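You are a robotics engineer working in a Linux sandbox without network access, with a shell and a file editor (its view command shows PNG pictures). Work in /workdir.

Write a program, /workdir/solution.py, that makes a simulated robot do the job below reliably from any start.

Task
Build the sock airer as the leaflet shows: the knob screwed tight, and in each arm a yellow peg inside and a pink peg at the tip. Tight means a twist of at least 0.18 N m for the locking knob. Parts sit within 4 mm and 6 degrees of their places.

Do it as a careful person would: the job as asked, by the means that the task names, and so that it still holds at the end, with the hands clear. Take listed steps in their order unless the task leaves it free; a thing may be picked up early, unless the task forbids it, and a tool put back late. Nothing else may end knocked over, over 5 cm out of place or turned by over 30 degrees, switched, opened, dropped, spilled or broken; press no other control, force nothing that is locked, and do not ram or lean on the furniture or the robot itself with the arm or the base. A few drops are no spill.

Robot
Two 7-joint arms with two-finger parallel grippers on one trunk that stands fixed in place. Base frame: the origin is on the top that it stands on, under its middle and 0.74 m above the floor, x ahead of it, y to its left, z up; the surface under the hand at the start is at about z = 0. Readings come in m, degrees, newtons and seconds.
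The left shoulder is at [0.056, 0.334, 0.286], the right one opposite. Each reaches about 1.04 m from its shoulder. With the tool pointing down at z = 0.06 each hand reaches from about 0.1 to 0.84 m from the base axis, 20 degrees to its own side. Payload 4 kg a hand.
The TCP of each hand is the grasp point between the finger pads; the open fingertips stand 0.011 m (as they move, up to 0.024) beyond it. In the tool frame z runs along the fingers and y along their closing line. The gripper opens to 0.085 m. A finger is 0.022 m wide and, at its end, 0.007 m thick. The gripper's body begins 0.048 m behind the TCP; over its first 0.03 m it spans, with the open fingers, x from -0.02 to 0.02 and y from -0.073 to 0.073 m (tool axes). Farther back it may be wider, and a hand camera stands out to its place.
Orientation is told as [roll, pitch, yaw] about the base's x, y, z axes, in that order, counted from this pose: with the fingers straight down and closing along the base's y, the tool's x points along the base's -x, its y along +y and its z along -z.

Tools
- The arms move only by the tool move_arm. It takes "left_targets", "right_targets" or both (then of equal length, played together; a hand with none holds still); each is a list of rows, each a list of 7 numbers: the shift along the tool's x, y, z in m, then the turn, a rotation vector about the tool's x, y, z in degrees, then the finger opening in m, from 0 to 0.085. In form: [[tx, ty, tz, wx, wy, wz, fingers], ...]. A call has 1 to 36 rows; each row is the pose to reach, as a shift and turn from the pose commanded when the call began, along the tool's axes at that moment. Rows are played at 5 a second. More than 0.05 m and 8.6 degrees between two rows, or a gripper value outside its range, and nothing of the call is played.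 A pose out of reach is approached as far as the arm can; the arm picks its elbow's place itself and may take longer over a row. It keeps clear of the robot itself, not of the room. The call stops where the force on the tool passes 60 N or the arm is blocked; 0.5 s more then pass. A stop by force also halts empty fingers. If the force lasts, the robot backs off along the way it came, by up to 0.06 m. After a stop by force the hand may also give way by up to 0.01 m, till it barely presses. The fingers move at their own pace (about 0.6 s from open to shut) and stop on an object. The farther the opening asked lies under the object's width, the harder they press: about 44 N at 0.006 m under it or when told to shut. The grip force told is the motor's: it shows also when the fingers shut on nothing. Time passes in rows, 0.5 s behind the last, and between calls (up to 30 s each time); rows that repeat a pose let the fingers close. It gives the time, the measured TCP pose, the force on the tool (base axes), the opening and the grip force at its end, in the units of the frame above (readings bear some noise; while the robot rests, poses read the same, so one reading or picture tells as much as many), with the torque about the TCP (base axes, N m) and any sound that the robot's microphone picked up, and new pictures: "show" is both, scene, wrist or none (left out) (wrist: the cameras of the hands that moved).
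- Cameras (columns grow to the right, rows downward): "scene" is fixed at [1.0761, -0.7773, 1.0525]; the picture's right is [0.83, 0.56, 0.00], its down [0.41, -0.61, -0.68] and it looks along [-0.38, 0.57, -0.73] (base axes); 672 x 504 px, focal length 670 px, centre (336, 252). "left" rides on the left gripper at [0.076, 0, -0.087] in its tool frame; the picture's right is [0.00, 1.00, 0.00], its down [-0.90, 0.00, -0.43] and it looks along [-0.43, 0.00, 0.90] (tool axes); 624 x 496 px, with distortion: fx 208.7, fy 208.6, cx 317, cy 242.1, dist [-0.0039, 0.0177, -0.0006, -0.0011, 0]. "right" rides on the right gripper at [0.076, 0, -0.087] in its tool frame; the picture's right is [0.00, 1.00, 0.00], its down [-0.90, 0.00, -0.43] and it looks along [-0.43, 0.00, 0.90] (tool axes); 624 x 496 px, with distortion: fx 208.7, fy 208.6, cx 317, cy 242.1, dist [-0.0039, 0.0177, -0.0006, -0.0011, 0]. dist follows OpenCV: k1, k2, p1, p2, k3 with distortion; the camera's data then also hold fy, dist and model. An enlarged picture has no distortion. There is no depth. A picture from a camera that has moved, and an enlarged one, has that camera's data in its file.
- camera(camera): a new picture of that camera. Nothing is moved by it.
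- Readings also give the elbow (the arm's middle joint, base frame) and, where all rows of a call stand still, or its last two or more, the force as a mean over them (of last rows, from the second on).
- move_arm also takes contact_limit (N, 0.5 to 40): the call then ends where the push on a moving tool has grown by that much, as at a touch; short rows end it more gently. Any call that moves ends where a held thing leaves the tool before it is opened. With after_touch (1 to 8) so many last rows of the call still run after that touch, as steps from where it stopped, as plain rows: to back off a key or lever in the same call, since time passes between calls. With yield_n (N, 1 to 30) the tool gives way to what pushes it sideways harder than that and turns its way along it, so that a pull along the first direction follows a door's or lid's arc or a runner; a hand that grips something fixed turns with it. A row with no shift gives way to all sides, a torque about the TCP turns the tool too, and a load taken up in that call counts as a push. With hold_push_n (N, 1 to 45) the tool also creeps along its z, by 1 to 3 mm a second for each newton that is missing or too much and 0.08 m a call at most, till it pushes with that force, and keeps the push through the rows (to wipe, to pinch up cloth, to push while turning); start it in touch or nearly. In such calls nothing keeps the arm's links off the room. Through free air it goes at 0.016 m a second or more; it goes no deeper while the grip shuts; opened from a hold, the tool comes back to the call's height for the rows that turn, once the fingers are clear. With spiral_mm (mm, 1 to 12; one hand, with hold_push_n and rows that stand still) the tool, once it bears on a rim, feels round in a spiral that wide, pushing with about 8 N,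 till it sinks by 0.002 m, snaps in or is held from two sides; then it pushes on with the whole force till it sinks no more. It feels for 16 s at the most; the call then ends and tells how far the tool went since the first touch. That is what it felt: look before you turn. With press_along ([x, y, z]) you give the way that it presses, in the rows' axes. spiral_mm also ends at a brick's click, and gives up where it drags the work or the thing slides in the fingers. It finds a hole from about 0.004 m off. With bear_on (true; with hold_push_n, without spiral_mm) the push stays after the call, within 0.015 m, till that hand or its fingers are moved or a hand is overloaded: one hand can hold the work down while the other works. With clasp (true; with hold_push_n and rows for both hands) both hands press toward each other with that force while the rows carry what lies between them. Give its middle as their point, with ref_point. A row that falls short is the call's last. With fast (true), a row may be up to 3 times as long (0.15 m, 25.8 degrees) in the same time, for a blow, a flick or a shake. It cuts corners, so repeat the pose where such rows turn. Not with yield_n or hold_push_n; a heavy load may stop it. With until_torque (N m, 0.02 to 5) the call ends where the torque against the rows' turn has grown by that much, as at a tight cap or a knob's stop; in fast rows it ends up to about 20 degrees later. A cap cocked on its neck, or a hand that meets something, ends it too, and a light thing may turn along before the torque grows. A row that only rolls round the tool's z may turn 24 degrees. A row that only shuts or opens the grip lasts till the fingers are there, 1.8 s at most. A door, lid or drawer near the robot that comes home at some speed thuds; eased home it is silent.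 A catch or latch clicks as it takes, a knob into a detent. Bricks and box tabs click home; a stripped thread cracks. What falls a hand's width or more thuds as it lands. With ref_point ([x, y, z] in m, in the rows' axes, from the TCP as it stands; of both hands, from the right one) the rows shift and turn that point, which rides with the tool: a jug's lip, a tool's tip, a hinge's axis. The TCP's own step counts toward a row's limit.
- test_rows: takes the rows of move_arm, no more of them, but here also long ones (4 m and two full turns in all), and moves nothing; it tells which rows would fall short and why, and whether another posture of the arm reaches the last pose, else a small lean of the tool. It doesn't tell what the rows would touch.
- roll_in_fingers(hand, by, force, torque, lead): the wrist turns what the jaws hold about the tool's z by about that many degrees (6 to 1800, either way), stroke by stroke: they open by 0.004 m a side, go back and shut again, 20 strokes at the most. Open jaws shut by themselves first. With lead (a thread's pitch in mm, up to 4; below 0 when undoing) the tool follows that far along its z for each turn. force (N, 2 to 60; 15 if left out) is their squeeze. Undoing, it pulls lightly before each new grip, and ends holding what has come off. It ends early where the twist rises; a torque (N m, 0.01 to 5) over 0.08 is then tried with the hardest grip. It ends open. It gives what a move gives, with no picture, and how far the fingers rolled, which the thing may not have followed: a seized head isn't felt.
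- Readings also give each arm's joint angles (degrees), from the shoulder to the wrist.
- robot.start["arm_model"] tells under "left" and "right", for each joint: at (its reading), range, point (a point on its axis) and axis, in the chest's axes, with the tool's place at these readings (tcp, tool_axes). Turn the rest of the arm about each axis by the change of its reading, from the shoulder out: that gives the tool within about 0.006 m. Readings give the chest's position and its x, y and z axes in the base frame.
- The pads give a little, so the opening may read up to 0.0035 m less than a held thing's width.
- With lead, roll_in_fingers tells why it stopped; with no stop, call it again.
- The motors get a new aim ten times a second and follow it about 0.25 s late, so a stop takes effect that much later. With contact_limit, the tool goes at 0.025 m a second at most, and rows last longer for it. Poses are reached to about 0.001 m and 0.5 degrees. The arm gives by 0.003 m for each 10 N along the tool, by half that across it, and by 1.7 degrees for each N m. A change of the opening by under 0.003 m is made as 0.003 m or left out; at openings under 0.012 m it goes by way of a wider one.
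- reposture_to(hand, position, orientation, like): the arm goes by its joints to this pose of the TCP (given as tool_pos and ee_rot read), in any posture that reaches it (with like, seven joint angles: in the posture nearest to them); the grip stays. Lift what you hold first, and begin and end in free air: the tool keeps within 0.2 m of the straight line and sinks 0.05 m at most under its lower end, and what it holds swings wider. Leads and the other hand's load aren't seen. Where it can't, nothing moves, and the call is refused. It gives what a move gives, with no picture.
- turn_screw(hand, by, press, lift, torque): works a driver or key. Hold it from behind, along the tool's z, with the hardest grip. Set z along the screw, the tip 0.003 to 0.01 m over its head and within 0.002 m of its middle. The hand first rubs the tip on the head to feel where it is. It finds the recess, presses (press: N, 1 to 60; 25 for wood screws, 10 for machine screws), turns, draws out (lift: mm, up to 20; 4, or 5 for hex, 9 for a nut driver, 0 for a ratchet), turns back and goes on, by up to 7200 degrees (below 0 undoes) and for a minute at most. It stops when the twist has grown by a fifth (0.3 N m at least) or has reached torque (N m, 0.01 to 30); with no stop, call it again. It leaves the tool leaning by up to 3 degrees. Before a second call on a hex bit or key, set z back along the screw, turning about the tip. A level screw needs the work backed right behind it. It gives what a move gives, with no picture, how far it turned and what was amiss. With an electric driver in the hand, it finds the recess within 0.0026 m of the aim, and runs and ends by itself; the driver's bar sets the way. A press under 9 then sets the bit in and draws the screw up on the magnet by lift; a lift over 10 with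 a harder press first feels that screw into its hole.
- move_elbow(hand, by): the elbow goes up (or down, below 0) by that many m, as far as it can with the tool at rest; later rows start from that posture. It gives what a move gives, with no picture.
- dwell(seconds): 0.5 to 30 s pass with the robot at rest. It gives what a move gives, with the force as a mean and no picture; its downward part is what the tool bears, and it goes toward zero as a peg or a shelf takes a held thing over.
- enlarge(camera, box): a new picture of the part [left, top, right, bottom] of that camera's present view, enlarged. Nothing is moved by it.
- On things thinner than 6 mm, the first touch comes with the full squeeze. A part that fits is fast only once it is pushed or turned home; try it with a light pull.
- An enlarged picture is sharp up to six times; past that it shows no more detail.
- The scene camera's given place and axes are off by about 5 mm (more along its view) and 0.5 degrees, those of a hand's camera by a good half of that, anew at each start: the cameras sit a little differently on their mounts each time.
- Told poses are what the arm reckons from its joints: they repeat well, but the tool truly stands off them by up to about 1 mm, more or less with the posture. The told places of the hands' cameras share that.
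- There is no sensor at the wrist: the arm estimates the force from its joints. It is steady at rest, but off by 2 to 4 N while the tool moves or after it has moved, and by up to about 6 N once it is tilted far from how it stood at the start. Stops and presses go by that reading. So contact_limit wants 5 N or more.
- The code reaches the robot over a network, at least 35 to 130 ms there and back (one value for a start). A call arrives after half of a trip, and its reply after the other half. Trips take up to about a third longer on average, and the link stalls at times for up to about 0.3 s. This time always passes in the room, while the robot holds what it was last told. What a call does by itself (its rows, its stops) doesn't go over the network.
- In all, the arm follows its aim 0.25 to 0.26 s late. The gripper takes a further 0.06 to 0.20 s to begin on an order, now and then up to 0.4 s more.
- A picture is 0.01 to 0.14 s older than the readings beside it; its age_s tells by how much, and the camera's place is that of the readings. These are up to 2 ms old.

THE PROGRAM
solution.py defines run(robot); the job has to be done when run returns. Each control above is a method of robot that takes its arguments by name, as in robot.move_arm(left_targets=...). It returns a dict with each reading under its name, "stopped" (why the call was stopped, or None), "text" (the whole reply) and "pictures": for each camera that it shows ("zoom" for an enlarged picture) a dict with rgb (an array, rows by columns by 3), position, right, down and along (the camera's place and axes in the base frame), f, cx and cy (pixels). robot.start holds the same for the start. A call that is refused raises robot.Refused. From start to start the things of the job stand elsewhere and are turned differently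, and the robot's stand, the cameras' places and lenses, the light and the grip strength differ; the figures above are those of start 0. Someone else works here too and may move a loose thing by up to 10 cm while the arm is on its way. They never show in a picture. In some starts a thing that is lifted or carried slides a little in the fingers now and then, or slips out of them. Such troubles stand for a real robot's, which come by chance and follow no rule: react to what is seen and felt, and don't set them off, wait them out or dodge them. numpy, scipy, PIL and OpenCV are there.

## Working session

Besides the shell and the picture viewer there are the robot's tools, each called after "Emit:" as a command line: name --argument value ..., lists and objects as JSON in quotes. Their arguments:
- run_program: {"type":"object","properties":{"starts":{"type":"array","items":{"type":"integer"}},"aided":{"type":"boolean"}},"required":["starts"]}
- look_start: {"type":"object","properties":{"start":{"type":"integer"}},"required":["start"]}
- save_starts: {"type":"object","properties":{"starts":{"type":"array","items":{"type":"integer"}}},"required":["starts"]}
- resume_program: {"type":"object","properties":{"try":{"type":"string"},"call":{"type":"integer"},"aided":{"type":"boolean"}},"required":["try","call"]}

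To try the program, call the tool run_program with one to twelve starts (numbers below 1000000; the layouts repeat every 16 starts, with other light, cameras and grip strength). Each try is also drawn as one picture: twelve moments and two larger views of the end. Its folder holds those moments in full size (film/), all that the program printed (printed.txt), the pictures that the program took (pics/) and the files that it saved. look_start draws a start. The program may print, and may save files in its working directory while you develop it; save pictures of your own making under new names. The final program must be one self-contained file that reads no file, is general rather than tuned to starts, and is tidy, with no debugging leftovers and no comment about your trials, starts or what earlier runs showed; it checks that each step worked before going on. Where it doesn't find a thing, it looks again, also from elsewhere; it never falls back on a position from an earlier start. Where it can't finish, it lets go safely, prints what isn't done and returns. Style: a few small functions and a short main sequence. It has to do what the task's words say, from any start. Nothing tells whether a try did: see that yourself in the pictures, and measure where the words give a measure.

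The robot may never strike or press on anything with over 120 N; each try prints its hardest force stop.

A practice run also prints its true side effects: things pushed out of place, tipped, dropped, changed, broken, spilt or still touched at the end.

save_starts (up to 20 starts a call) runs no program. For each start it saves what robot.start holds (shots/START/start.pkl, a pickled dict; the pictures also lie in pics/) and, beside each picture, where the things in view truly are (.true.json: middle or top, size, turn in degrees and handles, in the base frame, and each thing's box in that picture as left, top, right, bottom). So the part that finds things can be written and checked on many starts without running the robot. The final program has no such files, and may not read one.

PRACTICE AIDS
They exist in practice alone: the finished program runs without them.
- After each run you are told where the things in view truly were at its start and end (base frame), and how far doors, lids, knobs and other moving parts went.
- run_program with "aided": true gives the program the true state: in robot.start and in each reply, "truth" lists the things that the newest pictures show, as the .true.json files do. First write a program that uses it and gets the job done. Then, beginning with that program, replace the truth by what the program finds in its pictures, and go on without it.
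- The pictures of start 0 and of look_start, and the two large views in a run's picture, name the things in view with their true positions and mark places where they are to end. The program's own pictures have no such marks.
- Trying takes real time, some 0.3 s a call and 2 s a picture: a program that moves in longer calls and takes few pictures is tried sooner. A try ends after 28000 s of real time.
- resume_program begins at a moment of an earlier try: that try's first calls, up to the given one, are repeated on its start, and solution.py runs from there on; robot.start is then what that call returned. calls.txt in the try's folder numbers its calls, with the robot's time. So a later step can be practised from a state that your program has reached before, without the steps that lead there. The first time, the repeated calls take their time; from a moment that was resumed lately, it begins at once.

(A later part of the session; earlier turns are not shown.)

```bash
cd /workdir && cat src/50_search.py src/60_plan.py
```

```text
# ---------------------------------------------------------------- searching pictures for things

def outline(corners, step, closed=True):
    """For each side of a counter-clockwise polygon in mm: points along it, and the way that it faces."""
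    corners = np.array(corners, float)[:, :2]
    return [(np.linspace(a, b, 2 * int(np.ceil(np.linalg.norm(b - a) / step)) + 1)[1::2] * MM,
             np.degrees(np.arctan2(a[0] - b[0], b[1] - a[1])))
            for a, b in zip(corners, np.roll(corners, -1, axis=0)[:None if closed else -1])]


class Chart:
    """The views laid flat at one height: for 24 directions, how surely the tone falls that way in each cell."""

    def __init__(self, views, blocking, z, centre, half, cell, slack):
        x, y = (np.arange(c - h, c + h, cell) for c, h in zip(centre, half))
        self.cell, self.grid = cell, np.stack(np.broadcast_arrays(x[:, None], y, z), axis=2)
        total, weight = np.zeros((24, len(x), len(y)), np.float32), np.full((len(x), len(y)), 1e-3, np.float32)
        for view in views:
            uv = view.project(self.grid)
            free = view.shows(uv) * (1 - sample(view.cover([*view.hands, *blocking], 0.004).astype(np.float32), uv))
            free *= unit(view.eye - self.grid)[..., 2] ** 3
            tone = sample(view.tone, uv)
            fall = -cv2.Sobel(tone, -1, 0, 1) / 8, -cv2.Sobel(tone, -1, 1, 0) / 8
            size = np.hypot(*fall) + 1e-6
            sure = size ** 2 / (size ** 2 + 0.05 ** 2)
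            for k, angle in enumerate(np.radians(np.arange(0, 360, 15), dtype=np.float32)):
                aligned = ramp((fall[0] * np.cos(angle) + fall[1] * np.sin(angle)) / size, 0.88, 0.97)
                total[k] += free * cv2.dilate(sure * aligned, np.ones((slack, slack)))
            weight += free
        self.edges = total / weight

    def matches(self, sides, yaws, apart, count):
        """The places and turns at which an outline fits best, as (score, pose)."""
        pad = int(max(np.linalg.norm(points, axis=1).max() for points, _ in sides) / self.cell) + 2
        edges, (rows, columns) = np.pad(self.edges, ((0, 0), (pad, pad), (pad, pad))), self.edges.shape[1:]
        best, turned = np.zeros((2, rows, columns), np.float32)
        for yaw in yaws:
            score = 0
            for points, facing in sides:
                layer = edges[round((facing + yaw) / 15) % 24]
                cells = np.rint(points @ turn(Z, yaw)[:2, :2].T / self.cell).astype(int) + pad
                score = score + np.sqrt(sum(layer[i:i + rows, j:j + columns] for i, j in cells) / len(cells))
            turned[score > best] = yaw
            best = np.maximum(best, score)
        smooth, found = cv2.GaussianBlur(best, (0, 0), 1.2), []
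        for _ in range(count):
            at = np.unravel_index(smooth.argmax(), smooth.shape)
            found.append((best[at] / len(sides), upright(self.grid[at] * [1, 1, 0], turned[at])))
            smooth[np.linalg.norm(self.grid - self.grid[at], axis=2) < apart] = 0
        return found


Fixture = namedtuple("Fixture", "solid sides yaws flips")
FIXTURES = {
    "leaflet": Fixture(LEAFLET, outline([(-20, -212), (0, -210), (0, -70), (0, 70), (0, 210), (-20, 212)], 16, False),
                       range(-100, 101, 2), [0]),
    "stand": Fixture(STAND, outline(lathe((80, 0)), 30), [0], [0]),
    "peg tray": Fixture(PEG_TRAY, outline(rect(-138.5, 138.5, 113.5, 0), 25), range(0, 180, 2), [0, 180]),
    "arm tray": Fixture(ARM_TRAY, outline(rect(-148.5, 148.5, 98.5, 0), 25), range(0, 180, 2), [0, 180]),
}


def standing(mm, degrees):
    """Stiffness of the prior on a thing that stands on the table."""
    return spring((mm, mm, 0.3), (0.1, 0.1, degrees))


def find_fixture(fixture, chart, views, others):
    """The best fit of a fixture among the places where the chart shows its outline."""
    starts = [T @ upright((0, 0, 0), flip) for _, T in chart.matches(fixture.sides, fixture.yaws, 0.03, 3)
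              for flip in fixture.flips]
    return best_fit(Body(fixture.solid, starts[0]), starts, views, others, standing(10, 5), 6.0)


BAR_SIDES = outline([(-56, -8), (0, -8), (56, -8), (56, 8), (0, 8), (-56, 8)], 8)
UPRIGHT = np.array([turn(Z, yaw) for yaw in range(0, 180, 4)])
ATTITUDES = np.array([turn(Z, yaw) @ turn(Y, pitch) @ turn(Z, roll) for pitch in range(0, 181, 15)
                      for yaw in range(0, 360 if pitch % 180 else 1, 15) for roll in range(0, 180, 15)])


def blobs(view, colour, known):
    """The patches of a colour that no known body explains, each as its pixels, with their area in mm2."""
    bridge = np.ones((1 + 2 * round(0.002 * view.f),) * 2)
    mask = (cv2.morphologyEx(view.tint(colour), cv2.MORPH_CLOSE, bridge) > 0.5) & ~view.cover([*view.hands, *known], 0.002)
    labels, _ = ndimage.label(mask)
    patches = [np.c_[x, y] for y, x in ndimage.value_indices(labels, ignore_value=0).values()]
    return [(uv, len(uv) / view.pixels_per_mm(view.ground(uv.mean(axis=0), 0.03)) ** 2) for uv in patches]


def sightings(kind, view, known, centre):
    """Rough poses at which a wide view may show a part of this kind, the likeliest first."""
    if kind.colour:
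        least, most = (25, 2500) if kind.solid is PEG else (500, 12000)
        spots = [view.ground(uv.mean(axis=0), 0.03) for uv, area in blobs(view, kind.colour, known) if least < area < most]
        spots = sorted(spots, key=lambda spot: np.linalg.norm(spot - centre))
        return [pose(spot) for spot in spots if np.linalg.norm(spot - centre) < 0.35]
    chart = Chart([view], known, 0.025, centre[:2], (0.3, 0.3), 0.0025, 5)
    return [shifted(T, Z * 0.025) for score, T in chart.matches(BAR_SIDES, range(0, 180, 3), 0.025, 10) if score > 0.6]


def along_ray(view, point, z):
    return view.ground(view.project(point), z)


def bar_guesses(view, rough, others):
    """Poses of an arm that is seen as a light bar: the best for either end first and for each face up."""
    lies = [*itertools.product((-30, 0, 30), (-25, 0, 25), [0.02]), (0, 0, 0.009), (0, 0, 0.033), (0, -12, 0.02), (0, 12, 0.02)]
    for end, face in itertools.product((0, 180), (0, 90, 180, 270)):
        slid = []
        for (roll, pitch, z), yaw in itertools.product(lies, (-4, 0, 4)):
            R = rough[:3, :3] @ turn(Z, end + yaw) @ turn(Y, pitch) @ turn(X, face + roll)
            slid += slide(Body(ARM, pose(along_ray(view, rough[:3, 3], z), R) @ pose((-0.0504, 0, -0.005))), view, others, 12.5)
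        yield from (found.T for found in sorted(slid, key=lambda found: -found.evidence)[:3])


def patch_at(view, colour, point, others):
    """The pixels of the patch of a colour that lies at a point."""
    patches = [uv for uv, area in blobs(view, colour, [body for body in others if body.colour == colour]) if area > 20]
    return min(patches, key=lambda uv: np.linalg.norm(uv - view.project(point), axis=1).min() - 0.1 * np.sqrt(len(uv)),
               default=np.zeros((0, 2)))


def patch_guesses(kind, view, patch, attitudes, count):
    """Poses of a part, in some of the given attitudes, whose outline would be like that of a patch."""
    sight = pointing(view.eye, view.rays(patch.mean(axis=0)))
    angles = np.radians(np.arange(0, 360, 15))
    ways = np.c_[np.cos(angles), np.sin(angles)]
    rays = view.rays(patch) @ sight[:3, :3]
    seen = ((rays[:, :2] / rays[:, 2:]) @ ways.T).max(axis=0)
    corners = kind.solid.corners[ConvexHull(kind.solid.corners).vertices] - kind.solid.middle
    turned = corners @ attitudes.transpose(0, 2, 1)
    model = (turned @ (sight[:3, :2] @ ways.T)).max(axis=1)
    resting = (0.004 - turned[..., 2].min(axis=1) - view.eye[2]) / sight[2, 2]
    distance = np.minimum(model.mean(axis=1) / seen.mean(), resting + 0.004)
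    misfit = seen * distance[:, None] - model
    shift = misfit @ ways / (len(ways) / 2)
    misfit = np.sqrt(np.mean((misfit - shift @ ways.T) ** 2, axis=1)) + 0.01 * np.abs(resting - distance)
    for _ in range(count):
        i = misfit.argmin()
        yield pose(apply(sight, np.r_[shift[i], distance[i]]), attitudes[i]) @ pose(-kind.solid.middle)
        for spin in kind.spins:
            misfit[np.einsum("nij,ij->n", attitudes, attitudes[i] @ spin[:3, :3]) > 1 + 2 * np.cos(np.radians(22))] = np.inf


def resting_fit(part, view, others):
    """Fits a loose part, and again at the distance from the camera at which it rests on what lies beneath."""
    part = part.at(fit(part, [view], others, spring((4, 4, 8), 12, view.T[:3, :3]), 2.0).T)
    ray = unit(part.middle - view.eye) * MM
    depth = min(range(-9, 10), key=lambda d: abs(clearance(part.at(shifted(part.T, d * ray)), others, 0.01)) / MM + 0.3 * abs(d))
    return fit(part.at(shifted(part.T, depth * ray)), [view], others, spring((4, 4, 1), 6, view.T[:3, :3]), 1.5)


def slot_fits(peg, view, others):
    """The fit of a peg in the slot of the peg holder that it is seen at, if there is one."""
    head = along_ray(view, peg.T[:3, 3], (HOLDER_TOP + 8) * MM)
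    slots = [tray.T @ upright(np.r_[slot, HOLDER_TOP] * MM, 90) for tray in others if tray.solid is PEG_TRAY for slot in SLOTS]
    return [refit(peg.at(T), view, others, spring((3, 3, 0.3), (1, 1, 5)), 5)
            for T in slots if np.linalg.norm(head - apply(T, Z * 0.008)) < 0.01]


def identify(kind, view, rough, others, likely=None):
    """The best fit of a part of this kind to what an enlarged view shows at a rough place or a likely pose."""
    def covered(found):
        return np.mean(hidden(view.ground(patch[::7], -0.02), view.eye, [part.at(found.T)], 0.7 * MM)) if kind.colour else 1

    def worth(found):
        return found.evidence * covered(found) ** 3 * (1.3 if tilt_of(found.T) < 6 else 1)

    def resting(starts):
        fits = (resting_fit(part.at(T), view, others) for T in starts)
        return [found for found in fits if clearance(part.at(found.T), others, 0) > -0.005]

    part = Part(kind, rough)
    patch = patch_at(view, kind.colour, rough[:3, 3], others) if kind.colour else None
    if kind.colour and not len(patch):
        return Fit(rough, 0.0, 0.0)
    for found in slot_fits(part, view, others) if kind.solid is PEG else ():
        if found.score > 0.42 and covered(found) > 0.9:
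            return found
    fits = [] if likely is None else resting([refit(part.at(likely), view, others, spring(4, 5), 6).T])
    if not any(found.score > 0.82 and covered(found) > 0.9 for found in fits):
        fits += resting([*patch_guesses(kind, view, patch, UPRIGHT, 2), *patch_guesses(kind, view, patch, ATTITUDES, 12)]
                        if kind.colour else bar_guesses(view, rough, others))
    return max(fits, key=worth, default=Fit(rough, 0.0, 0.0))
# ---------------------------------------------------------------- planning grips

HOVER, TIGHTEST, ROOMY = 0.06, 0.7 * MM, 4 * MM
Fingers = namedtuple("Fingers", "cost opening")
Pickup = namedtuple("Pickup", "cost part hand grasp opening away")
Delivery = namedtuple("Delivery", "cost seat spin opening short")
Handover = namedtuple("Handover", "cost grasp opening release place")


def cheapest(bounds, option_at):
    """The cheapest option that holds up, given an array of lower bounds on the options' costs."""
    best = None
    for flat in np.argsort(bounds, axis=None):
        index = np.unravel_index(flat, bounds.shape)
        if bounds[index] >= (best.cost if best else np.inf):
            break
        option = option_at(*index)
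        if option and (best is None or option.cost < best.cost):
            best = option
    return best


@lru_cache(maxsize=None)
def sound(kind, index):
    """Whether in one of a kind's grasps nothing but the pads touches the part."""
    grasp = kind.grasps[index]
    return clearance(Body(gripper(grasp.width + 2), pose(Z) @ grasp.T), [Body(kind.solid, pose(Z))], MM) > 0.2 * MM


def finger_room(T, width, part, others, spares=(14, 9, 5)):
    """The opening at which the fingers best get to a grip on a part and away again, if there is one."""
    def least(opening, bodies, distances):
        return min(clearance(Body(gripper(min(opening, OPEN)), back(T, d)), bodies, ROOMY) for d in distances)

    shut, way, options = least(width, others, [0]), (0, 0.008, 0.018, 0.035, HOVER), []
    for spare in spares if shut > TIGHTEST else ():
        room = min(shut, least(width + spare, others, way))
        if room > TIGHTEST and least(width + spare, [part], way[1:4]) > TIGHTEST:
            options.append(Fingers(3 * ramp(-room, -ROOMY, -TIGHTEST) + ramp(-spare, -14, -5) ** 2 * 2, width + spare))
            if room == shut:
                break
    return min(options, default=None)


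def way_out(T, width, part, others):
    """The poses by which a gripped part comes free: aside if something lies on it, up, and back. None if it is stuck."""
    hold, loose = inverse(T) @ part.T, [body for body in others if isinstance(body, Part)]
    touching = clearance(part, loose, ROOMY)
    for aside in (T, *(shifted(T, turn(Z, way) @ (0.016, 0, 0.0015)) for way in range(0, 360, 45) if touching < ROOMY)):
        if aside is not T and clearance(part.at(aside @ hold), others, ROOMY) < 0.5 * MM:
            continue
        for rise in (0.04, 0.012):
            rising = [shifted(aside, Z * rise * share) for share in (0.15, 0.4, 1)]
            drawing = [back(rising[-1], HOVER * share) for share in (0.15, 0.4, 1)]
            if (all(clearance(part.at(P @ hold), loose, 0) > min(0, touching) - 0.5 * MM for P in rising)
                    and all(clearance(part.at(P @ hold), others, ROOMY) > TIGHTEST for P in drawing)
                    and all(clearance(Body(gripper(width), P), others, ROOMY) > TIGHTEST for P in [aside, *rising, *drawing])):
                return [aside, rising[-1], drawing[-1]]
    return None


def limbs_clear(hand, poses, others):
    """The limbs in the first posture that goes through the poses and keeps them off the others, or None."""
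    others = [body for body in others if body is not hand.column]
    for q in hand.postures(poses)[:3]:
        limbs = hand.limbs(q)
        if all(clearance(limb, others, 0.02) > 0.015 for limb in limbs):
            return limbs
    return None


def turning_cost(T, poses):
    """A small cost for how far the tool has to turn from a pose to each of some others."""
    return np.arccos(np.clip((np.einsum("ij,nij->n", T[:3, :3], poses[:, :3, :3]) - 1) / 2, -1, 1)) / 6


def failure_cost(T, poses):
    """A cost for gripping near a pose at which a grip has failed, and more for gripping in the same way."""
    distance = np.linalg.norm(poses[:, :3, 3] - T[:3, 3], axis=1)
    alike = (poses[:, :3, 2] @ T[:3, 2] > 0.98) & (np.abs(poses[:, :3, 1] @ T[:3, 1]) > 0.95)
    return 1.0 * (distance < 0.03) + 3.0 * (alike & (distance < 0.015))


class Planner:
    """Chooses how parts of one kind get from where they lie to the free seats, the farthest seat first."""

    def __init__(self, room, kind):
        self.room, self.kind = room, kind
        source = np.mean([part.middle for part in room.lying(kind)] or [room.stand.middle], axis=0)
        shoulder = min((hand.kinematics.shoulder for hand in room.hands), key=lambda s: np.linalg.norm(s - source))
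        seats = sorted(room.free_seats(kind), key=lambda seat: -np.linalg.norm(seat.T[:3, 3] - shoulder))
        self.targets = [(seat, spin, 0.8 * rank) for rank, seat in enumerate(seats) for spin in kind.spins]
        self.deliveries = {}

    def obstacles(self, hand, part):
        return [*self.room.besides(part), *hand.other.parked_bodies, hand.column]

    def delivery_bounds(self, hand, grips):
        """For tool poses in the part's frame, a lower bound on the cost of bringing it to each target."""
        return np.array([hand.kinematics.strain(seat.T @ spin @ grips) + rank for seat, spin, rank in self.targets]).T

    def delivery_to(self, hand, part, grip, width, seat, spin, cost=0.0):
        """How a part held in a grip goes into a seat: all the way or, a peg, nearly so."""
        others = self.obstacles(hand, part)
        for short in self.kind.shorts:
            placed = part.at(shifted(seat.T @ spin, Z * short))
            T = placed.T @ grip
            fingers = finger_room(T, width, placed, others)
            if (fingers and all(clearance(Body(gripper(width), shifted(T, Z * z)), others, ROOMY) > TIGHTEST for z in (0.015, 0.035))
                    and limbs_clear(hand, [shifted(T, Z * 0.07), T, back(T, HOVER)], others)):
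                return Delivery(cost + fingers.cost + 300 * (short - self.kind.shorts[0]), seat, spin, fingers.opening, short)
        return None

    def delivery(self, hand, part, grip, width):
        """The best way into any seat for a part held in a grip, if there is one."""
        bounds = self.delivery_bounds(hand, grip[None])[0]
        return cheapest(bounds, lambda i: self.delivery_to(hand, part, grip, width, *self.targets[i][:2], bounds[i]))

    def grasp_delivery(self, hand, part, index):
        if (hand, index) not in self.deliveries:
            grasp = self.kind.grasps[index]
            self.deliveries[hand, index] = self.delivery(hand, part, grasp.T, grasp.width)
        return self.deliveries[hand, index]

    def meeting(self, giver, part, given, taken):
        """A pose of the part high over the table at which both hands reach their grips on it."""
        apart = unit(taken[:3, 2] - given[:3, 2])
        between = unit(np.cross(apart, np.cross(taken[:3, 2] + given[:3, 2] + 0.01 * given[:3, 0], apart)))
        across = Y * np.sign(giver.kinematics.shoulder[1])
        R = np.c_[across, -Z, np.cross(across, -Z)] @ np.array([apart, between, np.cross(apart, between)])
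        things = self.room.besides(part)
        for pitch, x, yaw, z in itertools.product((0, -30, 30, -60, 60), (0.5, 0.42), (0, -25, 25), (0.27, 0.36)):
            place = pose((x, 0, z), turn(Z, yaw) @ turn(Y, pitch) @ R) @ pose(-(given[:3, 3] + taken[:3, 3]) / 2)
            bodies = []
            for hand, T in ((giver, place @ given), (giver.other, place @ taken)):
                limbs = limbs_clear(hand, [back(T, HOVER), T], things + bodies)
                if limbs is None or clearance(Body(gripper(OPEN), T), things, 0.04) < 0.03:
                    break
                bodies += [*limbs, Body(gripper(OPEN), T)]
            else:
                return place
        return None

    def handover(self, giver, part, given, width):
        """How the other hand takes over a part that is held in a grip, in a way that suits a seat."""
        def option_at(index):
            grasp, aloft = self.kind.grasps[index], part.at(pose(Z))
            G, T = aloft.T @ given, aloft.T @ grasp.T
            taking = sound(self.kind, index) and finger_room(T, grasp.width, aloft, [Body(gripper(width), G)], (20, 14))
            giving = taking and finger_room(G, width, aloft, [Body(gripper(grasp.width), T)], (14, 9))
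            delivery = giving and self.grasp_delivery(giver.other, part, index)
            place = self.meeting(giver, part, given, grasp.T) if delivery else None
            if place is not None:
                return Handover(grasp.cost + taking.cost + giving.cost + delivery.cost, grasp, taking.opening, giving.opening, place)
            return None

        grips, costs = self.kind.grasp_table
        bounds = costs + self.delivery_bounds(giver.other, grips).min(axis=1)
        crowded = (grips[:, :3, 2] @ given[:3, 2] > 0.6) | (np.linalg.norm(grips[:, :3, 3] - given[:3, 3], axis=1) < 0.02)
        bounds[crowded] = np.inf
        bounds[bounds > np.sort(bounds)[min(250, len(bounds) - 1)]] = np.inf
        return cheapest(bounds + 0.7, option_at)

    def pickup(self, parts, stay=None):
        """The best grip on any of the parts; stay is a hand that hovers over one and should go on from there."""
        grips, costs = self.kind.grasp_table
        hands = self.room.hands
        reaching = np.array([[costs + hand.kinematics.strain(part.T @ grips) + 0.5 * (hand is not self.room.busy)
                              + turning_cost(hand.T, part.T @ grips) * (40 if hand is stay else 1) + 4 * (stay is hand.other)
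                              + sum(failure_cost(T, part.T @ grips) for T in self.room.failed_grips)
                              for hand in hands] for part in parts])

        @lru_cache(maxsize=None)
        def lifting(p, h, g):
            part, hand, grasp = parts[p], hands[h], self.kind.grasps[g]
            T, others = part.T @ grasp.T, self.obstacles(hand, part)
            fingers = sound(self.kind, g) and finger_room(T, grasp.width, part, others)
            away = fingers and way_out(T, grasp.width, part, others)
            if away and limbs_clear(hand, [back(T, HOVER), T, away[-1]], others):
                return Pickup(reaching[p, h, g] + fingers.cost, part, hand, grasp, fingers.opening, away)
            return None

        def direct(p, h, g):
            onward = lifting(p, h, g) and self.grasp_delivery(hands[h], parts[p], g)
            return onward and lifting(p, h, g)._replace(cost=lifting(p, h, g).cost + onward.cost)

        def passed(p, h, g):
            grasp = self.kind.grasps[g]
            if not lifting(p, h, g) or (p, h, grasp.family) in tried:
                return None
            tried.add((p, h, grasp.family))
            onward = self.handover(hands[h], parts[p], grasp.T, grasp.width)
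            return onward and lifting(p, h, g)._replace(cost=lifting(p, h, g).cost + onward.cost + 4)

        tried = set()
        best = cheapest(reaching + [self.delivery_bounds(hand, grips).min(axis=1) for hand in hands], direct)
        if best is None or best.cost > 9:
            bounds = reaching + 7
            other = cheapest(np.where(bounds < (best.cost if best else np.inf), bounds, np.inf), passed)
            best = min(filter(None, (best, other)), key=lambda option: option.cost, default=None)
        return best
```

```bash
cd /workdir && cat src/70_room.py
```

```text
# ---------------------------------------------------------------- what stands where

HOME = 2.2 * MM
TRAYS = {"arm tray": [ARMS], "peg tray": [HUBS, KNOBS, YELLOW_PEGS, PINK_PEGS]}


def credible(body, found):
    return found.score > (0.42 if body.solid is PEG else 0.55) and found.seen > 35


class Room:
    """The hands, and the things on the table as they were last seen."""

    def __init__(self, robot):
        readings = dict(robot.start)
        self.hands = left, right = Hand(robot, readings, "left"), Hand(robot, readings, "right")
        left.other, right.other, self.busy = right, left, left
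        self.fixtures, self.loose, self.seats = {}, [], []
        self.leads, self.failed_grips, self.surveys = [], [], 0

    @property
    def stand(self):
        return self.fixtures["stand"]

    @property
    def things(self):
        return [*self.fixtures.values(), *self.loose, *self.seated(*KINDS)]

    def besides(self, *bodies):
        return [thing for thing in self.things if thing not in bodies]

    def lying(self, kind):
        return [part for part in self.loose if part.kind is kind]

    def seated(self, *kinds):
        return [seat.part for seat in self.seats if seat.kind in kinds and seat.part]

    def doubted(self, part):
        return sum(np.linalg.norm(T[:3, 3] - part.middle) < 0.03 for T in self.failed_grips) > 1

    def unseen(self, kind):
        """How many parts of a kind are neither on the airer nor known to lie somewhere."""
        return kind.count - len(self.seated(kind)) - sum(not self.doubted(part) for part in self.lying(kind))

    def unfinished(self, kind):
        return kind.count - sum(seat.home for seat in self.seats if seat.kind is kind)

    def free_seats(self, kind):
        return [seat for seat in self.seats if seat.kind is kind and not seat.part]

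    def add_seats(self, kind):
        """Notes the seats that the parts fitted so far offer to a kind."""
        if kind is HUBS or kind is KNOBS:
            self.seats.append(Seat(kind, self.stand, (0, 0, COLLAR_TOP + (HUB_HEIGHT + BAR_HEIGHT) * (kind is KNOBS))))
        elif kind is ARMS:
            self.seats += [Seat(kind, *self.seated(HUBS), (SOCKET_RADIUS, 0, HUB_HEIGHT), 60 * k) for k in range(6)]
        else:
            hole = INNER_HOLE if kind is YELLOW_PEGS else OUTER_HOLE
            self.seats += [Seat(kind, arm, (hole, 0, BAR_HEIGHT)) for arm in self.seated(ARMS)]

    def move(self, body, T):
        """Gives a body of the airer a new place and heading; what sits on it goes along."""
        T = levelled(T, body.T[2, 3])
        for seat in self.seats:
            if seat.holder is body and seat.part:
                self.move(seat.part, T @ inverse(body.T) @ seat.part.T)
        body.T = T

    def park(self, hand):
        if gap(hand.T, hand.lookout())[0] > 0.01:
            hand.travel(hand.lookout(), self.things)

    def go(self, hand, T, opening=None, onward=()):
        """Takes one hand to a pose, with the other out of its way."""
        self.park(hand.other)
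        self.busy = hand
        hand.travel(T, self.things, opening, onward)

    def view_from(self, point, distance, choice=0, **options):
        """Brings a camera near a point, from another side for each choice, and gives its hand."""
        def handiness(hand):
            return bool(hand.held), abs(np.linalg.norm(hand.kinematics.shoulder - point) - 0.5)

        for hand in sorted(self.hands, key=handiness):
            vantages = list(itertools.islice(hand.vantages(point, distance, self.things, **options), 3 * choice + 1))
            if vantages:
                self.go(hand, vantages[-1], OPEN)
                return hand
        raise Trouble("no camera gets there")


def find_fixtures(room):
    """Looks over the whole table with both hands for the leaflet, the stand and the trays."""
    views, found = [], {}
    for stops in (((0, 0), (35, 0), (35, 25)), ((-30, 0), (15, 25), (55, 0))):
        for hand, stop in itertools.product(room.hands, stops):
            room.go(hand, hand.lookout(*stop))
            views.append(hand.look())
        chart, found = Chart(views, (), 0.008, (0.45, 0), (0.48, 0.76), 0.004, 3), {}
        for name, fixture in FIXTURES.items():
            best = find_fixture(fixture, chart, views, [*found.values(), *room.seated(*KINDS)])
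            if best.score > 0.35:
                found[name] = Body(fixture.solid, levelled(best.T, 0))
        if len(found) == len(FIXTURES):
            break
    moved = {name: body for name, body in found.items()
             if name not in room.fixtures or gap(body.T, room.fixtures[name].T)[0] > 0.008}
    if "stand" in moved and "stand" in room.fixtures:
        follow_stand(room, moved.pop("stand").T[:3, 3])
    room.fixtures.update(moved)
    if "stand" not in room.fixtures:
        raise Trouble("the stand is not to be seen")


def follow_stand(room, position):
    """Moves the airer to where its stand is now seen, and measures how it has turned."""
    def evidence(yaw):
        motion = room.stand.T @ upright((0, 0, 0), yaw) @ inverse(room.stand.T)
        return sum(found.evidence for part in room.seated(HUBS, ARMS) for found in slide(part.at(motion @ part.T), view, (), 2.5))

    room.move(room.stand, pose(position, room.stand.T[:3, :3]))
    top = apply(room.stand.T, Z * 0.13)
    view = room.view_from(top, 0.26).look(top, 0.14)
    room.move(room.stand, refit(room.stand, view, room.seated(*KINDS), standing(5, 0.1), 8).T)
    room.move(room.stand, room.stand.T @ upright((0, 0, 0), max(sorted(range(-30, 30), key=abs), key=evidence)))


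def measure_hexagon(room, views):
    """Turns the bare stand as its hexagon shows in the views."""
    T = room.stand.T
    starts = [T @ upright((0, 0, 0), yaw) for yaw in range(-30, 30, 10)]
    found = best_fit(Body(HEXAGON, T), starts, views, [Body(STUD, T), *room.loose], standing(1, 10), 1.0)
    if found.score > 0.5:
        room.move(room.stand, upright(T[:3, 3], yaw_of(found.T)))


def calibrate_camera(room, hand):
    """Measures the stand from three sides, and with it how the hand's camera sits."""
    point, views, sides = apply(room.stand.T, Z * 0.125), [], []
    for apart in (0, 100, 100, 50, 50):
        vantages = (T for T in hand.vantages(point, 0.2, room.things) if all(gap(T, B)[1] > apart for B in sides))
        if len(sides) < 3 and (T := next(vantages, None)) is not None:
            room.go(hand, T)
            sides.append(T)
            views.append(hand.look(point, 0.06))
    if not views:
        raise Trouble("no camera gets to the stand")
    mount, T = calibrate(room.stand, views, spring((10, 10, 0.2), 0.05))
    if fit(room.stand.at(T), views, (), standing(0.1, 0.1), 0.4).score < 0.55:
        raise Trouble("the stand is not where it was")
    hand.mount, hand.calibrated = mount, True
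    room.move(room.stand, T)
    measure_hexagon(room, views)


def explore(room, point, kinds, choice):
    """Looks at the table round a point and notes the parts of these kinds that are not yet known."""
    hand = room.view_from(point, 0.36, choice)
    wide = hand.look()
    for tray in (room.fixtures[name] for name in TRAYS if name in room.fixtures):
        if np.linalg.norm(tray.middle - point) < 0.15:
            found = refit(tray, hand.look(tray.middle, 0.16), room.besides(tray), standing(5, 2), 8)
            tray.T = levelled(found.T, 0) if found.score > 0.35 else tray.T
    for kind in kinds:
        known = [body for body in room.things if body.solid is LEAFLET or getattr(body, "kind", None) is kind]
        for rough in sightings(kind, wide, known, point) if room.unseen(kind) > 0 else ():
            if room.unseen(kind) > 0:
                found = identify(kind, hand.look(rough[:3, 3], kind.solid.radius + 0.018), rough, room.things)
                part = Part(kind, found.T)
                if credible(part, found) and clearance(part, room.loose, 0) > -0.004:
                    room.loose.append(part)


def survey(room, kind):
    """Finds everything anew: in the trays, where parts were last seen and, till one of a kind is found, all over."""
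    held = [hand.held for hand in room.hands if hand.held]
    leads, room.leads = room.leads + [part.middle for part in room.loose if part not in held], []
    room.loose, choice, room.surveys = held, room.surveys % 3, room.surveys + 1
    find_fixtures(room)
    for hand in room.hands[::-1]:
        if not hand.calibrated:
            calibrate_camera(room, hand)
    grid = np.array([(x, y, 0) for x in (0.22, 0.45, 0.68) for y in (-0.5, -0.25, 0, 0.25, 0.5)])
    grid = sorted(grid, key=lambda point: np.linalg.norm(point - [*leads, room.stand.middle][0]))
    places = [(room.fixtures[name].middle, kinds, False) for name, kinds in TRAYS.items() if name in room.fixtures]
    places += [(point * [1, 1, 0], KINDS, False) for point in leads] + [(point, [kind], True) for point in grid]
    visited = []
    for point, kinds, afield in places:
        kinds = [other for other in kinds if room.unseen(other) > 0
                 and not any(other in seen and np.linalg.norm(point - there) < 0.1 for there, seen in visited)]
        if kinds and not (afield and room.unseen(kind) < room.unfinished(kind)):
            visited.append((point, kinds))
            with contextlib.suppress(Trouble):
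                explore(room, point, kinds, choice)


def measure_loose(room, hand, part):
    """Looks at a lying part from close by."""
    view, others = hand.look(part.middle, part.solid.radius + 0.018), room.besides(part)
    found = identify(part.kind, view, upright(part.middle, yaw_of(part.T)), others, part.T)
    if not credible(part, found) or clearance(part.at(found.T), [body for body in room.loose if body is not part], 0) < -0.004:
        raise Trouble(f"the {part.kind.name} is not where it was")
    part.T = found.T


def measure_held(room, hand, looking=None):
    """Looks how the part sits in a hand's fingers, with that hand's camera or another's."""
    part, R = hand.held, hand.T[:3, :3]
    view, others = (looking or hand).look(part.middle, part.solid.radius + 0.012), room.besides(part)
    found = refit(part, view, others, spring((2, 1.5, 2), (1.5, 3, 1.5), R), 4)
    if found.score < 0.7:
        turns = [turn(R[:, 1], angle) for angle in range(-42, 43, 6)] + [turn(part.T[:3, 0], angle) for angle in (-28, 28)]
        found = max(found, refit(part, view, others, spring((3, 1.5, 3), 3, R), 15, turns), key=lambda f: f.evidence - 3 * (f is not found))
    if not credible(part, found):
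        raise Trouble(f"the {part.kind.name} is not seen well in the fingers")
    part.T = found.T
    hand.take(part)


def measure_seat(room, hand, seat):
    """Looks at the body that offers a seat; tells whether it was found about where it should be."""
    holder, before = seat.holder, seat.T[:3, 3]
    view = hand.look(before + Z * seat.kind.entry * (holder is room.stand), 0.035 if holder is room.stand else 0.05)
    stiffness = spring((2, 2, 0.7), (0.5, 0.5, 0.1 if holder is room.stand else 2))
    found = refit(holder, view, room.besides(holder), stiffness, 6)
    if not credible(holder, found):
        return False
    T = upright(apply(found.T, seat.place[:3, 3]), yaw_of(found.T)) @ pose(-seat.place[:3, 3])
    room.move(room.stand, shifted(room.stand.T, apply(T, seat.place[:3, 3]) - before))
    room.move(holder, T)
    if seat.kind is HUBS and not seat.part:
        measure_hexagon(room, [view])
    return True


def inspect(room, hand, seat):
    """Looks how a part sits in its seat, if need be from other sides, and notes whether it is home."""
    part, seat.home = seat.part, False
    for choice in range(3):
        hand = room.view_from(seat.T[:3, 3], 0.2, choice - 1, pitches=(-25, -40)) if choice else hand
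        measure_seat(room, hand, seat)
        view, others = hand.look(part.middle, part.solid.radius + 0.015), room.besides(part)
        home, fits = seat.T @ seat.offset(part.T).spin, []
        for height in (part.T[2, 3] - home[2, 3], *np.arange(0, seat.kind.entry, 0.011)):
            fits.append(refit(part.at(shifted(home, Z * height)), view, others, spring((0.7, 0.7, 5), (2, 3, 3)), 6))
            if fits[-1].score > 0.75:
                break
        found = max(fits, key=lambda found: found.evidence)
        offset = seat.offset(found.T)
        if credible(part, found) and offset.aside < 0.004 and offset.above > -0.005:
            seat.home = offset.above < HOME and offset.angle < 8
            part.T = levelled(found.T, home[2, 3]) if seat.home else found.T
            return hand
    room.leads.append(part.middle)
    seat.part = None
    raise Trouble(f"the {part.kind.name} is not in its seat")


def review(room):
    """Looks down on the airer, notes how its arms stand and inspects every part that is not plainly there."""
    top = apply(room.stand.T, Z * 0.14)
    hand = room.view_from(top, 0.25)
    view, doubtful = hand.look(top, 0.135), []
    for seat in room.seats:
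        if seat.part and seat.kind is not HUBS:
            turns = [turn(Z, angle) for angle in (-6, -3, 3, 6) if seat.kind is ARMS]
            found = refit(seat.part, view, room.besides(seat.part), spring((3, 3, 1), (1, 3, 3)), 9, turns)
            if not credible(seat.part, found):
                doubtful.append(seat)
            elif seat.kind is ARMS:
                room.move(seat.part, found.T)
    for seat in doubtful:
        inspect(room, room.view_from(seat.T[:3, 3], 0.2, pitches=(-25, -40)), seat)
```

```bash
cd /workdir && cat src/80_handling.py src/90_main.py exp/dbg.py sl.py
```

```text
# ---------------------------------------------------------------- handling parts

CLEAR_HEIGHT, MOUTH, GIVE = 0.178, 2.5 * MM, 0.3 * MM
KNOB_PITCH, KNOB_TORQUE = 1.25, 0.3


def grip(hand, T, width):
    """Closes in on a grip from just behind it and shuts the fingers; backs off if they don't get the part."""
    opening = hand.asked
    hand.trim(back(T, 0.025))
    if not hand.line(T, contact_limit=8) or gap(hand.T, T)[0] < 0.002:
        hand.trim(T)
        hand.fingers(0)
        if abs(hand.opening - width) <= 4:
            return
        hand.fingers(opening)
    hand.line(back(hand.T, HOVER))
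    raise Trouble("the fingers did not get the part")


def let_go(hand, opening):
    hand.held = None
    hand.fingers(opening)
    hand.line(back(hand.T, HOVER))


def pick_up(room, kind):
    """Lifts the part of a kind that is best to get, after a close look at it."""
    planner = Planner(room, kind)
    plan = planner.pickup(room.lying(kind))
    for looks in range(4):
        if plan is None:
            raise Trouble(f"there is no room to grip the {kind.name}")
        hand, part, T = plan.hand, plan.part, plan.part.T @ plan.grasp.T
        distance, angle = gap(back(T, HOVER), hand.T)
        if looks and distance < 0.015 and angle < 12:
            break
        room.go(hand, back(T, HOVER), plan.opening, [T, *plan.away])
        if looks < 3:
            measure_loose(room, hand, part)
            plan = planner.pickup([part], stay=hand)
    hand.asked = min(plan.opening, OPEN)
    room.failed_grips.append(T)
    grip(hand, T, plan.grasp.width)
    hand.take(part)
    aside, up, away = plan.away
    if hand.play(straight(hand.T, aside) + straight(aside, up), contact_limit=12):
        hand.line(T)
        let_go(hand, plan.opening)
        raise Trouble(f"the {kind.name} does not come free")
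    room.failed_grips.pop()
    hand.line(away)


def pass_over(room, giver, plan):
    """Hands the held part to the other hand, high over the table."""
    part, taker = giver.held, giver.other
    room.go(giver, plan.place @ inverse(giver.hold))
    measure_held(room, giver)
    T = part.T @ plan.grasp.T
    taker.travel(back(T, HOVER), room.things, plan.opening, [T])
    measure_held(room, giver, taker)
    grip(taker, part.T @ plan.grasp.T, plan.grasp.width)
    taker.take(part)
    let_go(giver, plan.release)


def put_down(room, hand):
    """Lays the held part on a free spot in a tray."""
    part, others = hand.held, [*room.besides(hand.held), *hand.other.parked_bodies, hand.column]
    spots = [apply(room.fixtures[name].T, (x * MM, y * MM, 0.004)) for name in TRAYS if name in room.fixtures
             for x in (-80, 0, 80) for y in (-50, 10, 50)]
    opening, options = min(hand.opening + 14, OPEN), []
    for spot, yaw in itertools.product(spots, range(0, 360, 30)):
        T = pose(spot, turn(Z, yaw) @ DOWN)
        T = shifted(T, Z * (spot[2] - min(part.at(T @ hand.hold).bottom, Body(gripper(hand.opening), T).bottom)))
        above = shifted(T, Z * 0.02)
        space = min(clearance(body, others, 0.018) for body in (part.at(above @ hand.hold), Body(gripper(opening), above)))
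        options.append((hand.kinematics.strain(T[None])[0] + (0.018 - space) / MM, T))
    for _, T in sorted(options, key=lambda option: option[0]):
        if limbs_clear(hand, [back(T, HOVER), T], others):
            room.go(hand, back(T, HOVER), onward=[T])
            hand.line(T, 0.004, contact_limit=6)
            return let_go(hand, opening)
    raise Trouble("there is no place to put the part down")


def enter(hand, mouth, feel):
    """Lowers the part from just over its seat into the mouth, with feel also by feeling round; tells if it went in."""
    inside = shifted(mouth, -Z * (MOUTH + 0.0055))
    hand.line(shifted(mouth, Z * 0.002), contact_limit=8)
    hand.trim(mouth)
    hand.line(inside, 0.002, contact_limit=7)
    if feel and hand.T[2, 3] > inside[2, 3] + 0.002:
        hand.play([hand.T] * 2, hold_push_n=9, spiral_mm=4, press_along=(-hand.T[2, :3]).tolist())
    return hand.T[2, 3] < inside[2, 3] + 0.002


def push(hand, height, strokes=5):
    """Pushes straight down till the tool is past a height or gets no further, giving way to the sides."""
    rest = hand.force
    for _ in range(strokes):
        before, force = hand.T[2, 3], hand.force - rest
        aside = np.sign(force) * np.maximum(np.abs(force) - 2, 0) * GIVE / 2
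        hand.line(shifted(hand.T, (*aside[:2], height - before - 0.002)), contact_limit=30)
        if hand.T[2, 3] < height - MM or hand.T[2, 3] > before - 0.5 * MM:
            break
    return max(hand.force[2] - rest[2], 0) * GIVE


def screw(hand):
    """Turns the knob down the stud, stroke by stroke; tells whether it got tight."""
    hand.held = None
    for _ in range(4):
        reply = hand.call("roll_in_fingers", hand=hand.side, by=1800, lead=KNOB_PITCH, torque=KNOB_TORQUE, force=15)
        hand.asked = hand.opening
        if "torque asked" in (reply["stopped"] or ""):
            return True
    return False


def over_seat(hand, home):
    """The tool pose that holds the part over its seat, clear of the airer and out of the camera's way."""
    T = shifted(home @ inverse(hand.hold), Z * (CLEAR_HEIGHT - hand.held.at(home).bottom))
    return shifted(T, -0.03 * unit((apply(T, CAMERA[:3, 3]) - home[:3, 3]) * [1, 1, 0]))


def insert(room, hand, planner, plan):
    """Measures the held part against its seat and pushes it in. After a miss it looks again and feels for the way."""
    part, seat = hand.held, plan.seat
    for attempt, yaw in enumerate((0, 0, 6, -6) if part.kind is HUBS else (0, 0, 0)):
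        room.go(hand, over_seat(hand, seat.T @ plan.spin), onward=[seat.T @ plan.spin @ inverse(hand.hold)])
        measure_held(room, hand)
        if not measure_seat(room, hand, seat):
            raise Trouble("the airer is not where it was")
        plan = planner.delivery_to(hand, part, inverse(hand.hold), hand.opening, seat, plan.spin)
        if plan is None:
            raise Trouble(f"the {part.kind.name} has slid in the fingers")
        T = seat.T @ plan.spin @ upright((0, 0, 0), yaw) @ inverse(hand.hold)
        over = shifted(T, Z * (CLEAR_HEIGHT - part.at(seat.T).bottom))
        hand.line(over)
        if enter(hand, shifted(T, Z * (part.kind.entry + MOUTH)), feel=attempt > 0):
            strain = push(hand, T[2, 3] + plan.short, 1 if part.kind is KNOBS else 5)
            with contextlib.suppress(Trouble):
                measure_held(room, hand)
            offset = seat.offset(part.T)
            if offset.aside < 0.005 and offset.above < part.kind.entry - 0.002 and offset.angle < 15:
                return leave_in_seat(room, hand, plan, strain)
        hand.line(shifted(hand.T, Z * (over[2, 3] - hand.T[2, 3])))
    raise Trouble(f"the {part.kind.name} does not go into its seat")


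def leave_in_seat(room, hand, plan, strain):
    """Lets go of a part that is in its seat, a knob that is held squarely only once it is screwed down."""
    part, seat, tight = hand.held, plan.seat, False
    room.loose.remove(part)
    seat.part = part
    if part.kind is KNOBS and hand.hold[2, 2] < -0.997 and np.linalg.norm(hand.hold[:2, 3]) < 0.0025:
        tight = screw(hand)
    else:
        hand.line(shifted(hand.T, Z * strain))
    let_go(hand, max(plan.opening, hand.asked))
    inspect(room, hand, seat)
    seat.home &= tight or part.kind is not KNOBS


def drive_home(room, seat):
    """Presses a part that stands proud into its seat with the fingertips, or screws the knob down."""
    part, (point, opening) = seat.part, seat.kind.drive
    others, leans = room.besides(part), (0,) if part.kind is KNOBS else (0, -15, 15)
    grips = np.array([pose(np.array(point) * MM, turn(Z, yaw) @ DOWN @ turn(Y, lean)) @ pose(-Z * fingertip(opening) * MM)
                      for yaw in range(0, 360, 30) for lean in leans])
    poses = levelled(part.T, part.T[2, 3]) @ grips
    options = sorted((hand.kinematics.strain(poses)[i] + turning_cost(hand.T, poses)[i], h, i)
                     for h, hand in enumerate(room.hands) for i in range(len(poses)))
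    for _, h, i in options:
        hand = room.hands[h]
        if (clearance(Body(gripper(opening), poses[i]), others, ROOMY) > TIGHTEST
                and limbs_clear(hand, [back(poses[i], HOVER), poses[i]], others)):
            break
    else:
        raise Trouble(f"no hand gets at the {part.kind.name}")
    room.go(hand, back(poses[i], HOVER), opening, [poses[i]])
    if inspect(room, hand, seat) is not hand or gap(hand.T, back(poses[i], HOVER))[0] > 0.005:
        room.go(hand, back(poses[i], HOVER), opening, [poses[i]])
    T = pose(apply(part.T, np.array(point) * MM), poses[i][:3, :3]) @ pose(-Z * fingertip(opening) * MM)
    hand.trim(back(T, 0.02 if part.kind is KNOBS else 0.003))
    if part.kind is KNOBS:
        hand.line(T, contact_limit=8)
        tight = screw(hand)
    else:
        tight = push(hand, T[2, 3] - seat.offset(part.T).above) >= 0
    hand.line(back(T, HOVER))
    inspect(room, hand, seat)
    seat.home &= tight


def deliver(room, hand):
    """Takes the held part on: into a seat, to the other hand if that one can do better, or else back to the table."""
    part = hand.held
    if part.mishaps > 1:
        put_down(room, hand)
        return survey(room, part.kind)
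    measure_held(room, hand)
    planner, held = Planner(room, part.kind), (hand, part, inverse(hand.hold), hand.opening)
    delivery = planner.delivery(*held)
    handover = planner.handover(*held) if delivery is None or delivery.cost > 8 else None
    if handover and (delivery is None or handover.cost + 2 < delivery.cost):
        return pass_over(room, hand, handover)
    if delivery is None:
        raise Trouble(f"the {part.kind.name} cannot go in as it is held")
    return insert(room, hand, planner, delivery)
# ---------------------------------------------------------------- the job

def next_step(room, kind):
    """Does the next thing that brings a part of this kind nearer to its seat."""
    holding = [hand for hand in room.hands if hand.held]
    proud = [seat for seat in room.seats if seat.kind is kind and seat.part and not seat.home]
    if holding:
        deliver(room, holding[0])
    elif proud:
        drive_home(room, proud[0])
    elif room.lying(kind):
        pick_up(room, kind)
    else:
        raise Trouble(f"no {kind.name} is in sight")


def take_stock(room):
    """After a mishap: notes what has left the fingers and draws the hands away from the work."""
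    for hand in room.hands:
        if hand.held and hand.opening < 4:
            room.leads.append(hand.held.middle)
            hand.held = None
        elif hand.held:
            hand.held.mishaps += 1
        if hand.T[2, 3] < 0.22:
            hand.line(shifted(hand.T, Z * 0.04), contact_limit=10)


def mount_all(room, kind, problems):
    """Fits all parts of a kind and reviews the airer; after a mishap it looks round anew. Tells whether it got done."""
    lost = not room.fixtures
    for _ in range(12 + 5 * kind.count):
        try:
            if lost:
                survey(room, kind)
                lost = False
            if not any(seat.kind is kind for seat in room.seats):
                room.add_seats(kind)
            due = [other for other in KINDS[:KINDS.index(kind) + 1] if room.unfinished(other)]
            if due:
                next_step(room, due[0])
            elif kind is not HUBS:
                review(room)
            if not due and not any(room.unfinished(other) for other in KINDS[:KINDS.index(kind) + 1]):
                return True
        except problems as problem:
            print(f"Looking again: {problem}.")
            with contextlib.suppress(*problems):
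                take_stock(room)
            lost = True
    return False


def run(robot):
    room, problems = Room(robot), (Trouble, robot.Refused)
    all(mount_all(room, kind, problems) for kind in KINDS)
    for hand in room.hands:
        with contextlib.suppress(*problems):
            if hand.held:
                put_down(room, hand)
        with contextlib.suppress(*problems):
            room.park(hand)
    undone = [f"{kind.name} ({room.unfinished(kind)} of {kind.count})" for kind in KINDS if room.unfinished(kind)]
    print("Not done: " + ", ".join(undone) if undone else "The airer is built.")
import pickle,time,sys
np.set_printoptions(precision=2,suppress=True,linewidth=200)
LOG=[]; OUT=open('trace.txt','w'); CLOCK=[0,time.time()]
_print=print
def say(*a): _print(f'{CLOCK[0]:6.1f}/{time.time()-CLOCK[1]:4.0f}',*a,file=OUT,flush=True)
def show6(x): return np.round(x*[1e3,1e3,1e3,57.3,57.3,57.3],1)
NAMES={id(v):k for k,v in dict(STAND=STAND,HEXAGON=HEXAGON,STUD=STUD,HUB=HUB,ARM=ARM,KNOB=KNOB,PEG=PEG,PEG_TRAY=PEG_TRAY,ARM_TRAY=ARM_TRAY,LEAFLET=LEAFLET,COLUMN=COLUMN,UPPER_ARM=UPPER_ARM,FOREARM=FOREARM).items()}
def pack(bodies): return [(NAMES[id(b.solid)],b.T.copy(),b.colour) for b in bodies if id(b.solid) in NAMES]
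def where(T): return f"p={np.round(T[:3,3]*1e3,1)} yaw={yaw_of(T):.1f} tilt={tilt_of(T):.1f}"
def caller(n=2):
    f=sys._getframe(n); names=[]
    while f and len(names)<2:
        if f.f_code.co_name not in('inner','best_fit','refit','<genexpr>','<listcomp>','<lambda>','line','play') and not f.f_code.co_name.startswith('_'): names.append(f.f_code.co_name)
        f=f.f_back
    return '<'.join(names)
_call=Hand.call; NCALL=[0]
def _call2(self,control,**k):
    r=_call(self,control,**k); CLOCK[0]=r.get('time',CLOCK[0]); NCALL[0]+=1
    if control!='enlarge':
        rows=k.get(self.side+'_targets',[])
        say(f"   c{NCALL[0]} {self.side[0]} {control if not rows else len(rows)} {caller()} p={np.round(self.T[:3,3]*1e3,1)} F={self.read('wrist_force')} op={self.read('opening')*1e3:.1f}",self.read('joint angles').round() if len(rows)>5 or not rows else '',(r['stopped'] or '')[:130],*[l[:200] for l in r['text'].split('\n') if l.split(':')[0] not in r and 'mean' not in l and 'stopped' not in l][:2])
    return r
Hand.call=_call2
_look=Hand.look
def _look2(self,point=None,radius=1.0):
    v=_look(self,point,radius); p=dict(self.readings['pictures']['zoom']); p['rgb']=cv2.imencode('.jpg',p['rgb'],[1,93,cv2.IMWRITE_JPEG_SAMPLING_FACTOR,cv2.IMWRITE_JPEG_SAMPLING_FACTOR_444])[1]
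    v.entry=dict(tag=f'v{len(LOG)}',why=caller(),pic=p,mount=self.mount,side=self.side,hands=[(x.T,x.opening*MM) for x in (self,self.other)],point=point,things=pack(ROOM[0].things),bodies=[],fits=[]); LOG.append(v.entry); return v
Hand.look=_look2
DEPTH=[0]
def _wrap(name):
    fn=globals()[name]
    def inner(body,*a,**k):
        DEPTH[0]+=1; t=time.time()
        try: f=fn(body,*a,**k)
        finally: DEPTH[0]-=1
        if not DEPTH[0]:
            views=[x for y in a for x in (y if isinstance(y,list) else [y]) if isinstance(x,View)]
            e=views[0].entry; e['bodies']+=pack([body.at(f.T)]); e['fits'].append((body.T.copy(),f.score,f.seen))
            say(f" fit {e['tag']} {caller()} {body.colour or ''}{NAMES[id(body.solid)]} {where(f.T)} score={f.score:.2f} seen={f.seen:.0f} d={show6(difference(f.T,body.T))} {time.time()-t:.1f}s")
        return f
    globals()[name]=inner
for _n in('fit','best_fit','refit'):
    if _n in globals(): _wrap(_n)
_identify=identify
def identify(kind,view,rough,others,likely=None):
    DEPTH[0]+=1; t=time.time()
    try: f=_identify(kind,view,rough,others,likely)
    finally: DEPTH[0]-=1
    e=view.entry; e['bodies']+=pack([Part(kind,f.T)]); e['fits'].append((rough,f.score,f.seen)); e['likely']=likely
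    say(f" idn {e['tag']} {caller()} {kind.name} {where(f.T)} score={f.score:.2f} seen={f.seen:.0f}", '' if likely is None else f'd={show6(difference(f.T,likely))}',f"{time.time()-t:.1f}s")
    return f
def _step(name,owner=None):
    fn=getattr(owner,name) if owner else globals()[name]
    def inner(*a,**k):
        if not owner: say('>>',name,*[x.side if isinstance(x,Hand) else x.name if isinstance(x,Kind) else x.kind.name if isinstance(x,Seat) else '' for x in a])
        t=time.time(); r=fn(*a,**k)
        if owner: say('  plan',name,r and {k:(round(float(v),3) if isinstance(v,float) else v.side if isinstance(v,Hand) else (v.family,v.width) if isinstance(v,Grasp) else np.round(v.T[:3,3]*1e3) if isinstance(v,(Seat,Body)) else v if isinstance(v,int) else '') for k,v in r._asdict().items() if k not in('away','spin','place')},f'{time.time()-t:.1f}s')
        elif name in('enter','screw','push'): say('<<',name,r)
        elif name=='inspect': say('<< inspect home',a[2].home)
        return r
    setattr(owner,name,inner) if owner else globals().__setitem__(name,inner)
for _n in 'survey pick_up pass_over put_down enter push screw insert leave_in_seat drive_home review inspect follow_stand take_stock explore'.split(): _step(_n)
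for _n in ('pickup','handover'): _step(_n,Planner)
TROUBLES=[]
def print(*a):
    say('!!',*a); TROUBLES.append(f"{CLOCK[0]:.0f}:"+' '.join(map(str,a)).replace('Looking again: ','').replace('the ','')); save()
    if len(TROUBLES)>MAXT: raise KeyboardInterrupt
MAXT=8
_run=run
def run(robot):
    import traceback
    try: _run(robot)
    except KeyboardInterrupt: pass
    except Exception: say(traceback.format_exc()); _print(traceback.format_exc()[-600:])
    finally:
        save(); _print(' | '.join(TROUBLES),f'real {time.time()-CLOCK[1]:.0f}s')
ROOM=[None]; _init=Room.__init__
def _init2(self,robot): _init(self,robot); ROOM[0]=self
Room.__init__=_init2
def save():
    room=ROOM[0]; pickle.dump(LOG,open('log.pkl','wb'))
    pickle.dump(dict(things=pack(room.things),mounts=[h.mount for h in room.hands],start={k:v for k,v in room.hands[0].robot.start.items() if k!='truth'}),open('room.pkl','wb'))
# sl.py run cols scale tags...   -> tmp/a.png ; a tag may be run:tag; +tag draws all known things; -tag draws none
exec(open('/workdir/dev.py').read())
import fnmatch,functools
ld=functools.cache(load); ims=[]
for p in sys.argv[4:]:
    run,p=p.split(':') if ':' in p else (sys.argv[1],p); Lg=ld(run); mode=p[0] if p[0] in '+-' else ''
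    for t in Lg:
        e=Lg[t]
        if fnmatch.fnmatch(t,p.lstrip('+-')) or fnmatch.fnmatch(e.get('why',''),p.lstrip('+-')):
            b=unpack(e['things']) if mode=='+' else [] if mode=='-' else bodies_of(e)
            fixed=[x for x in unpack(e.get('things',[])) if x.solid in(PEG_TRAY,) and mode=='' and all(y.solid is not x.solid for y in b)]
            ims.append(draw(view_of(e),b,b+fixed,1,run[-2:]+' '+t+' '+e.get('why','')+' '+' '.join(f'{f[1]:.2f}' for f in e.get('fits',[]))))
sheet(ims,'/workdir/tmp/a.png',int(sys.argv[2]),float(sys.argv[3]))
```

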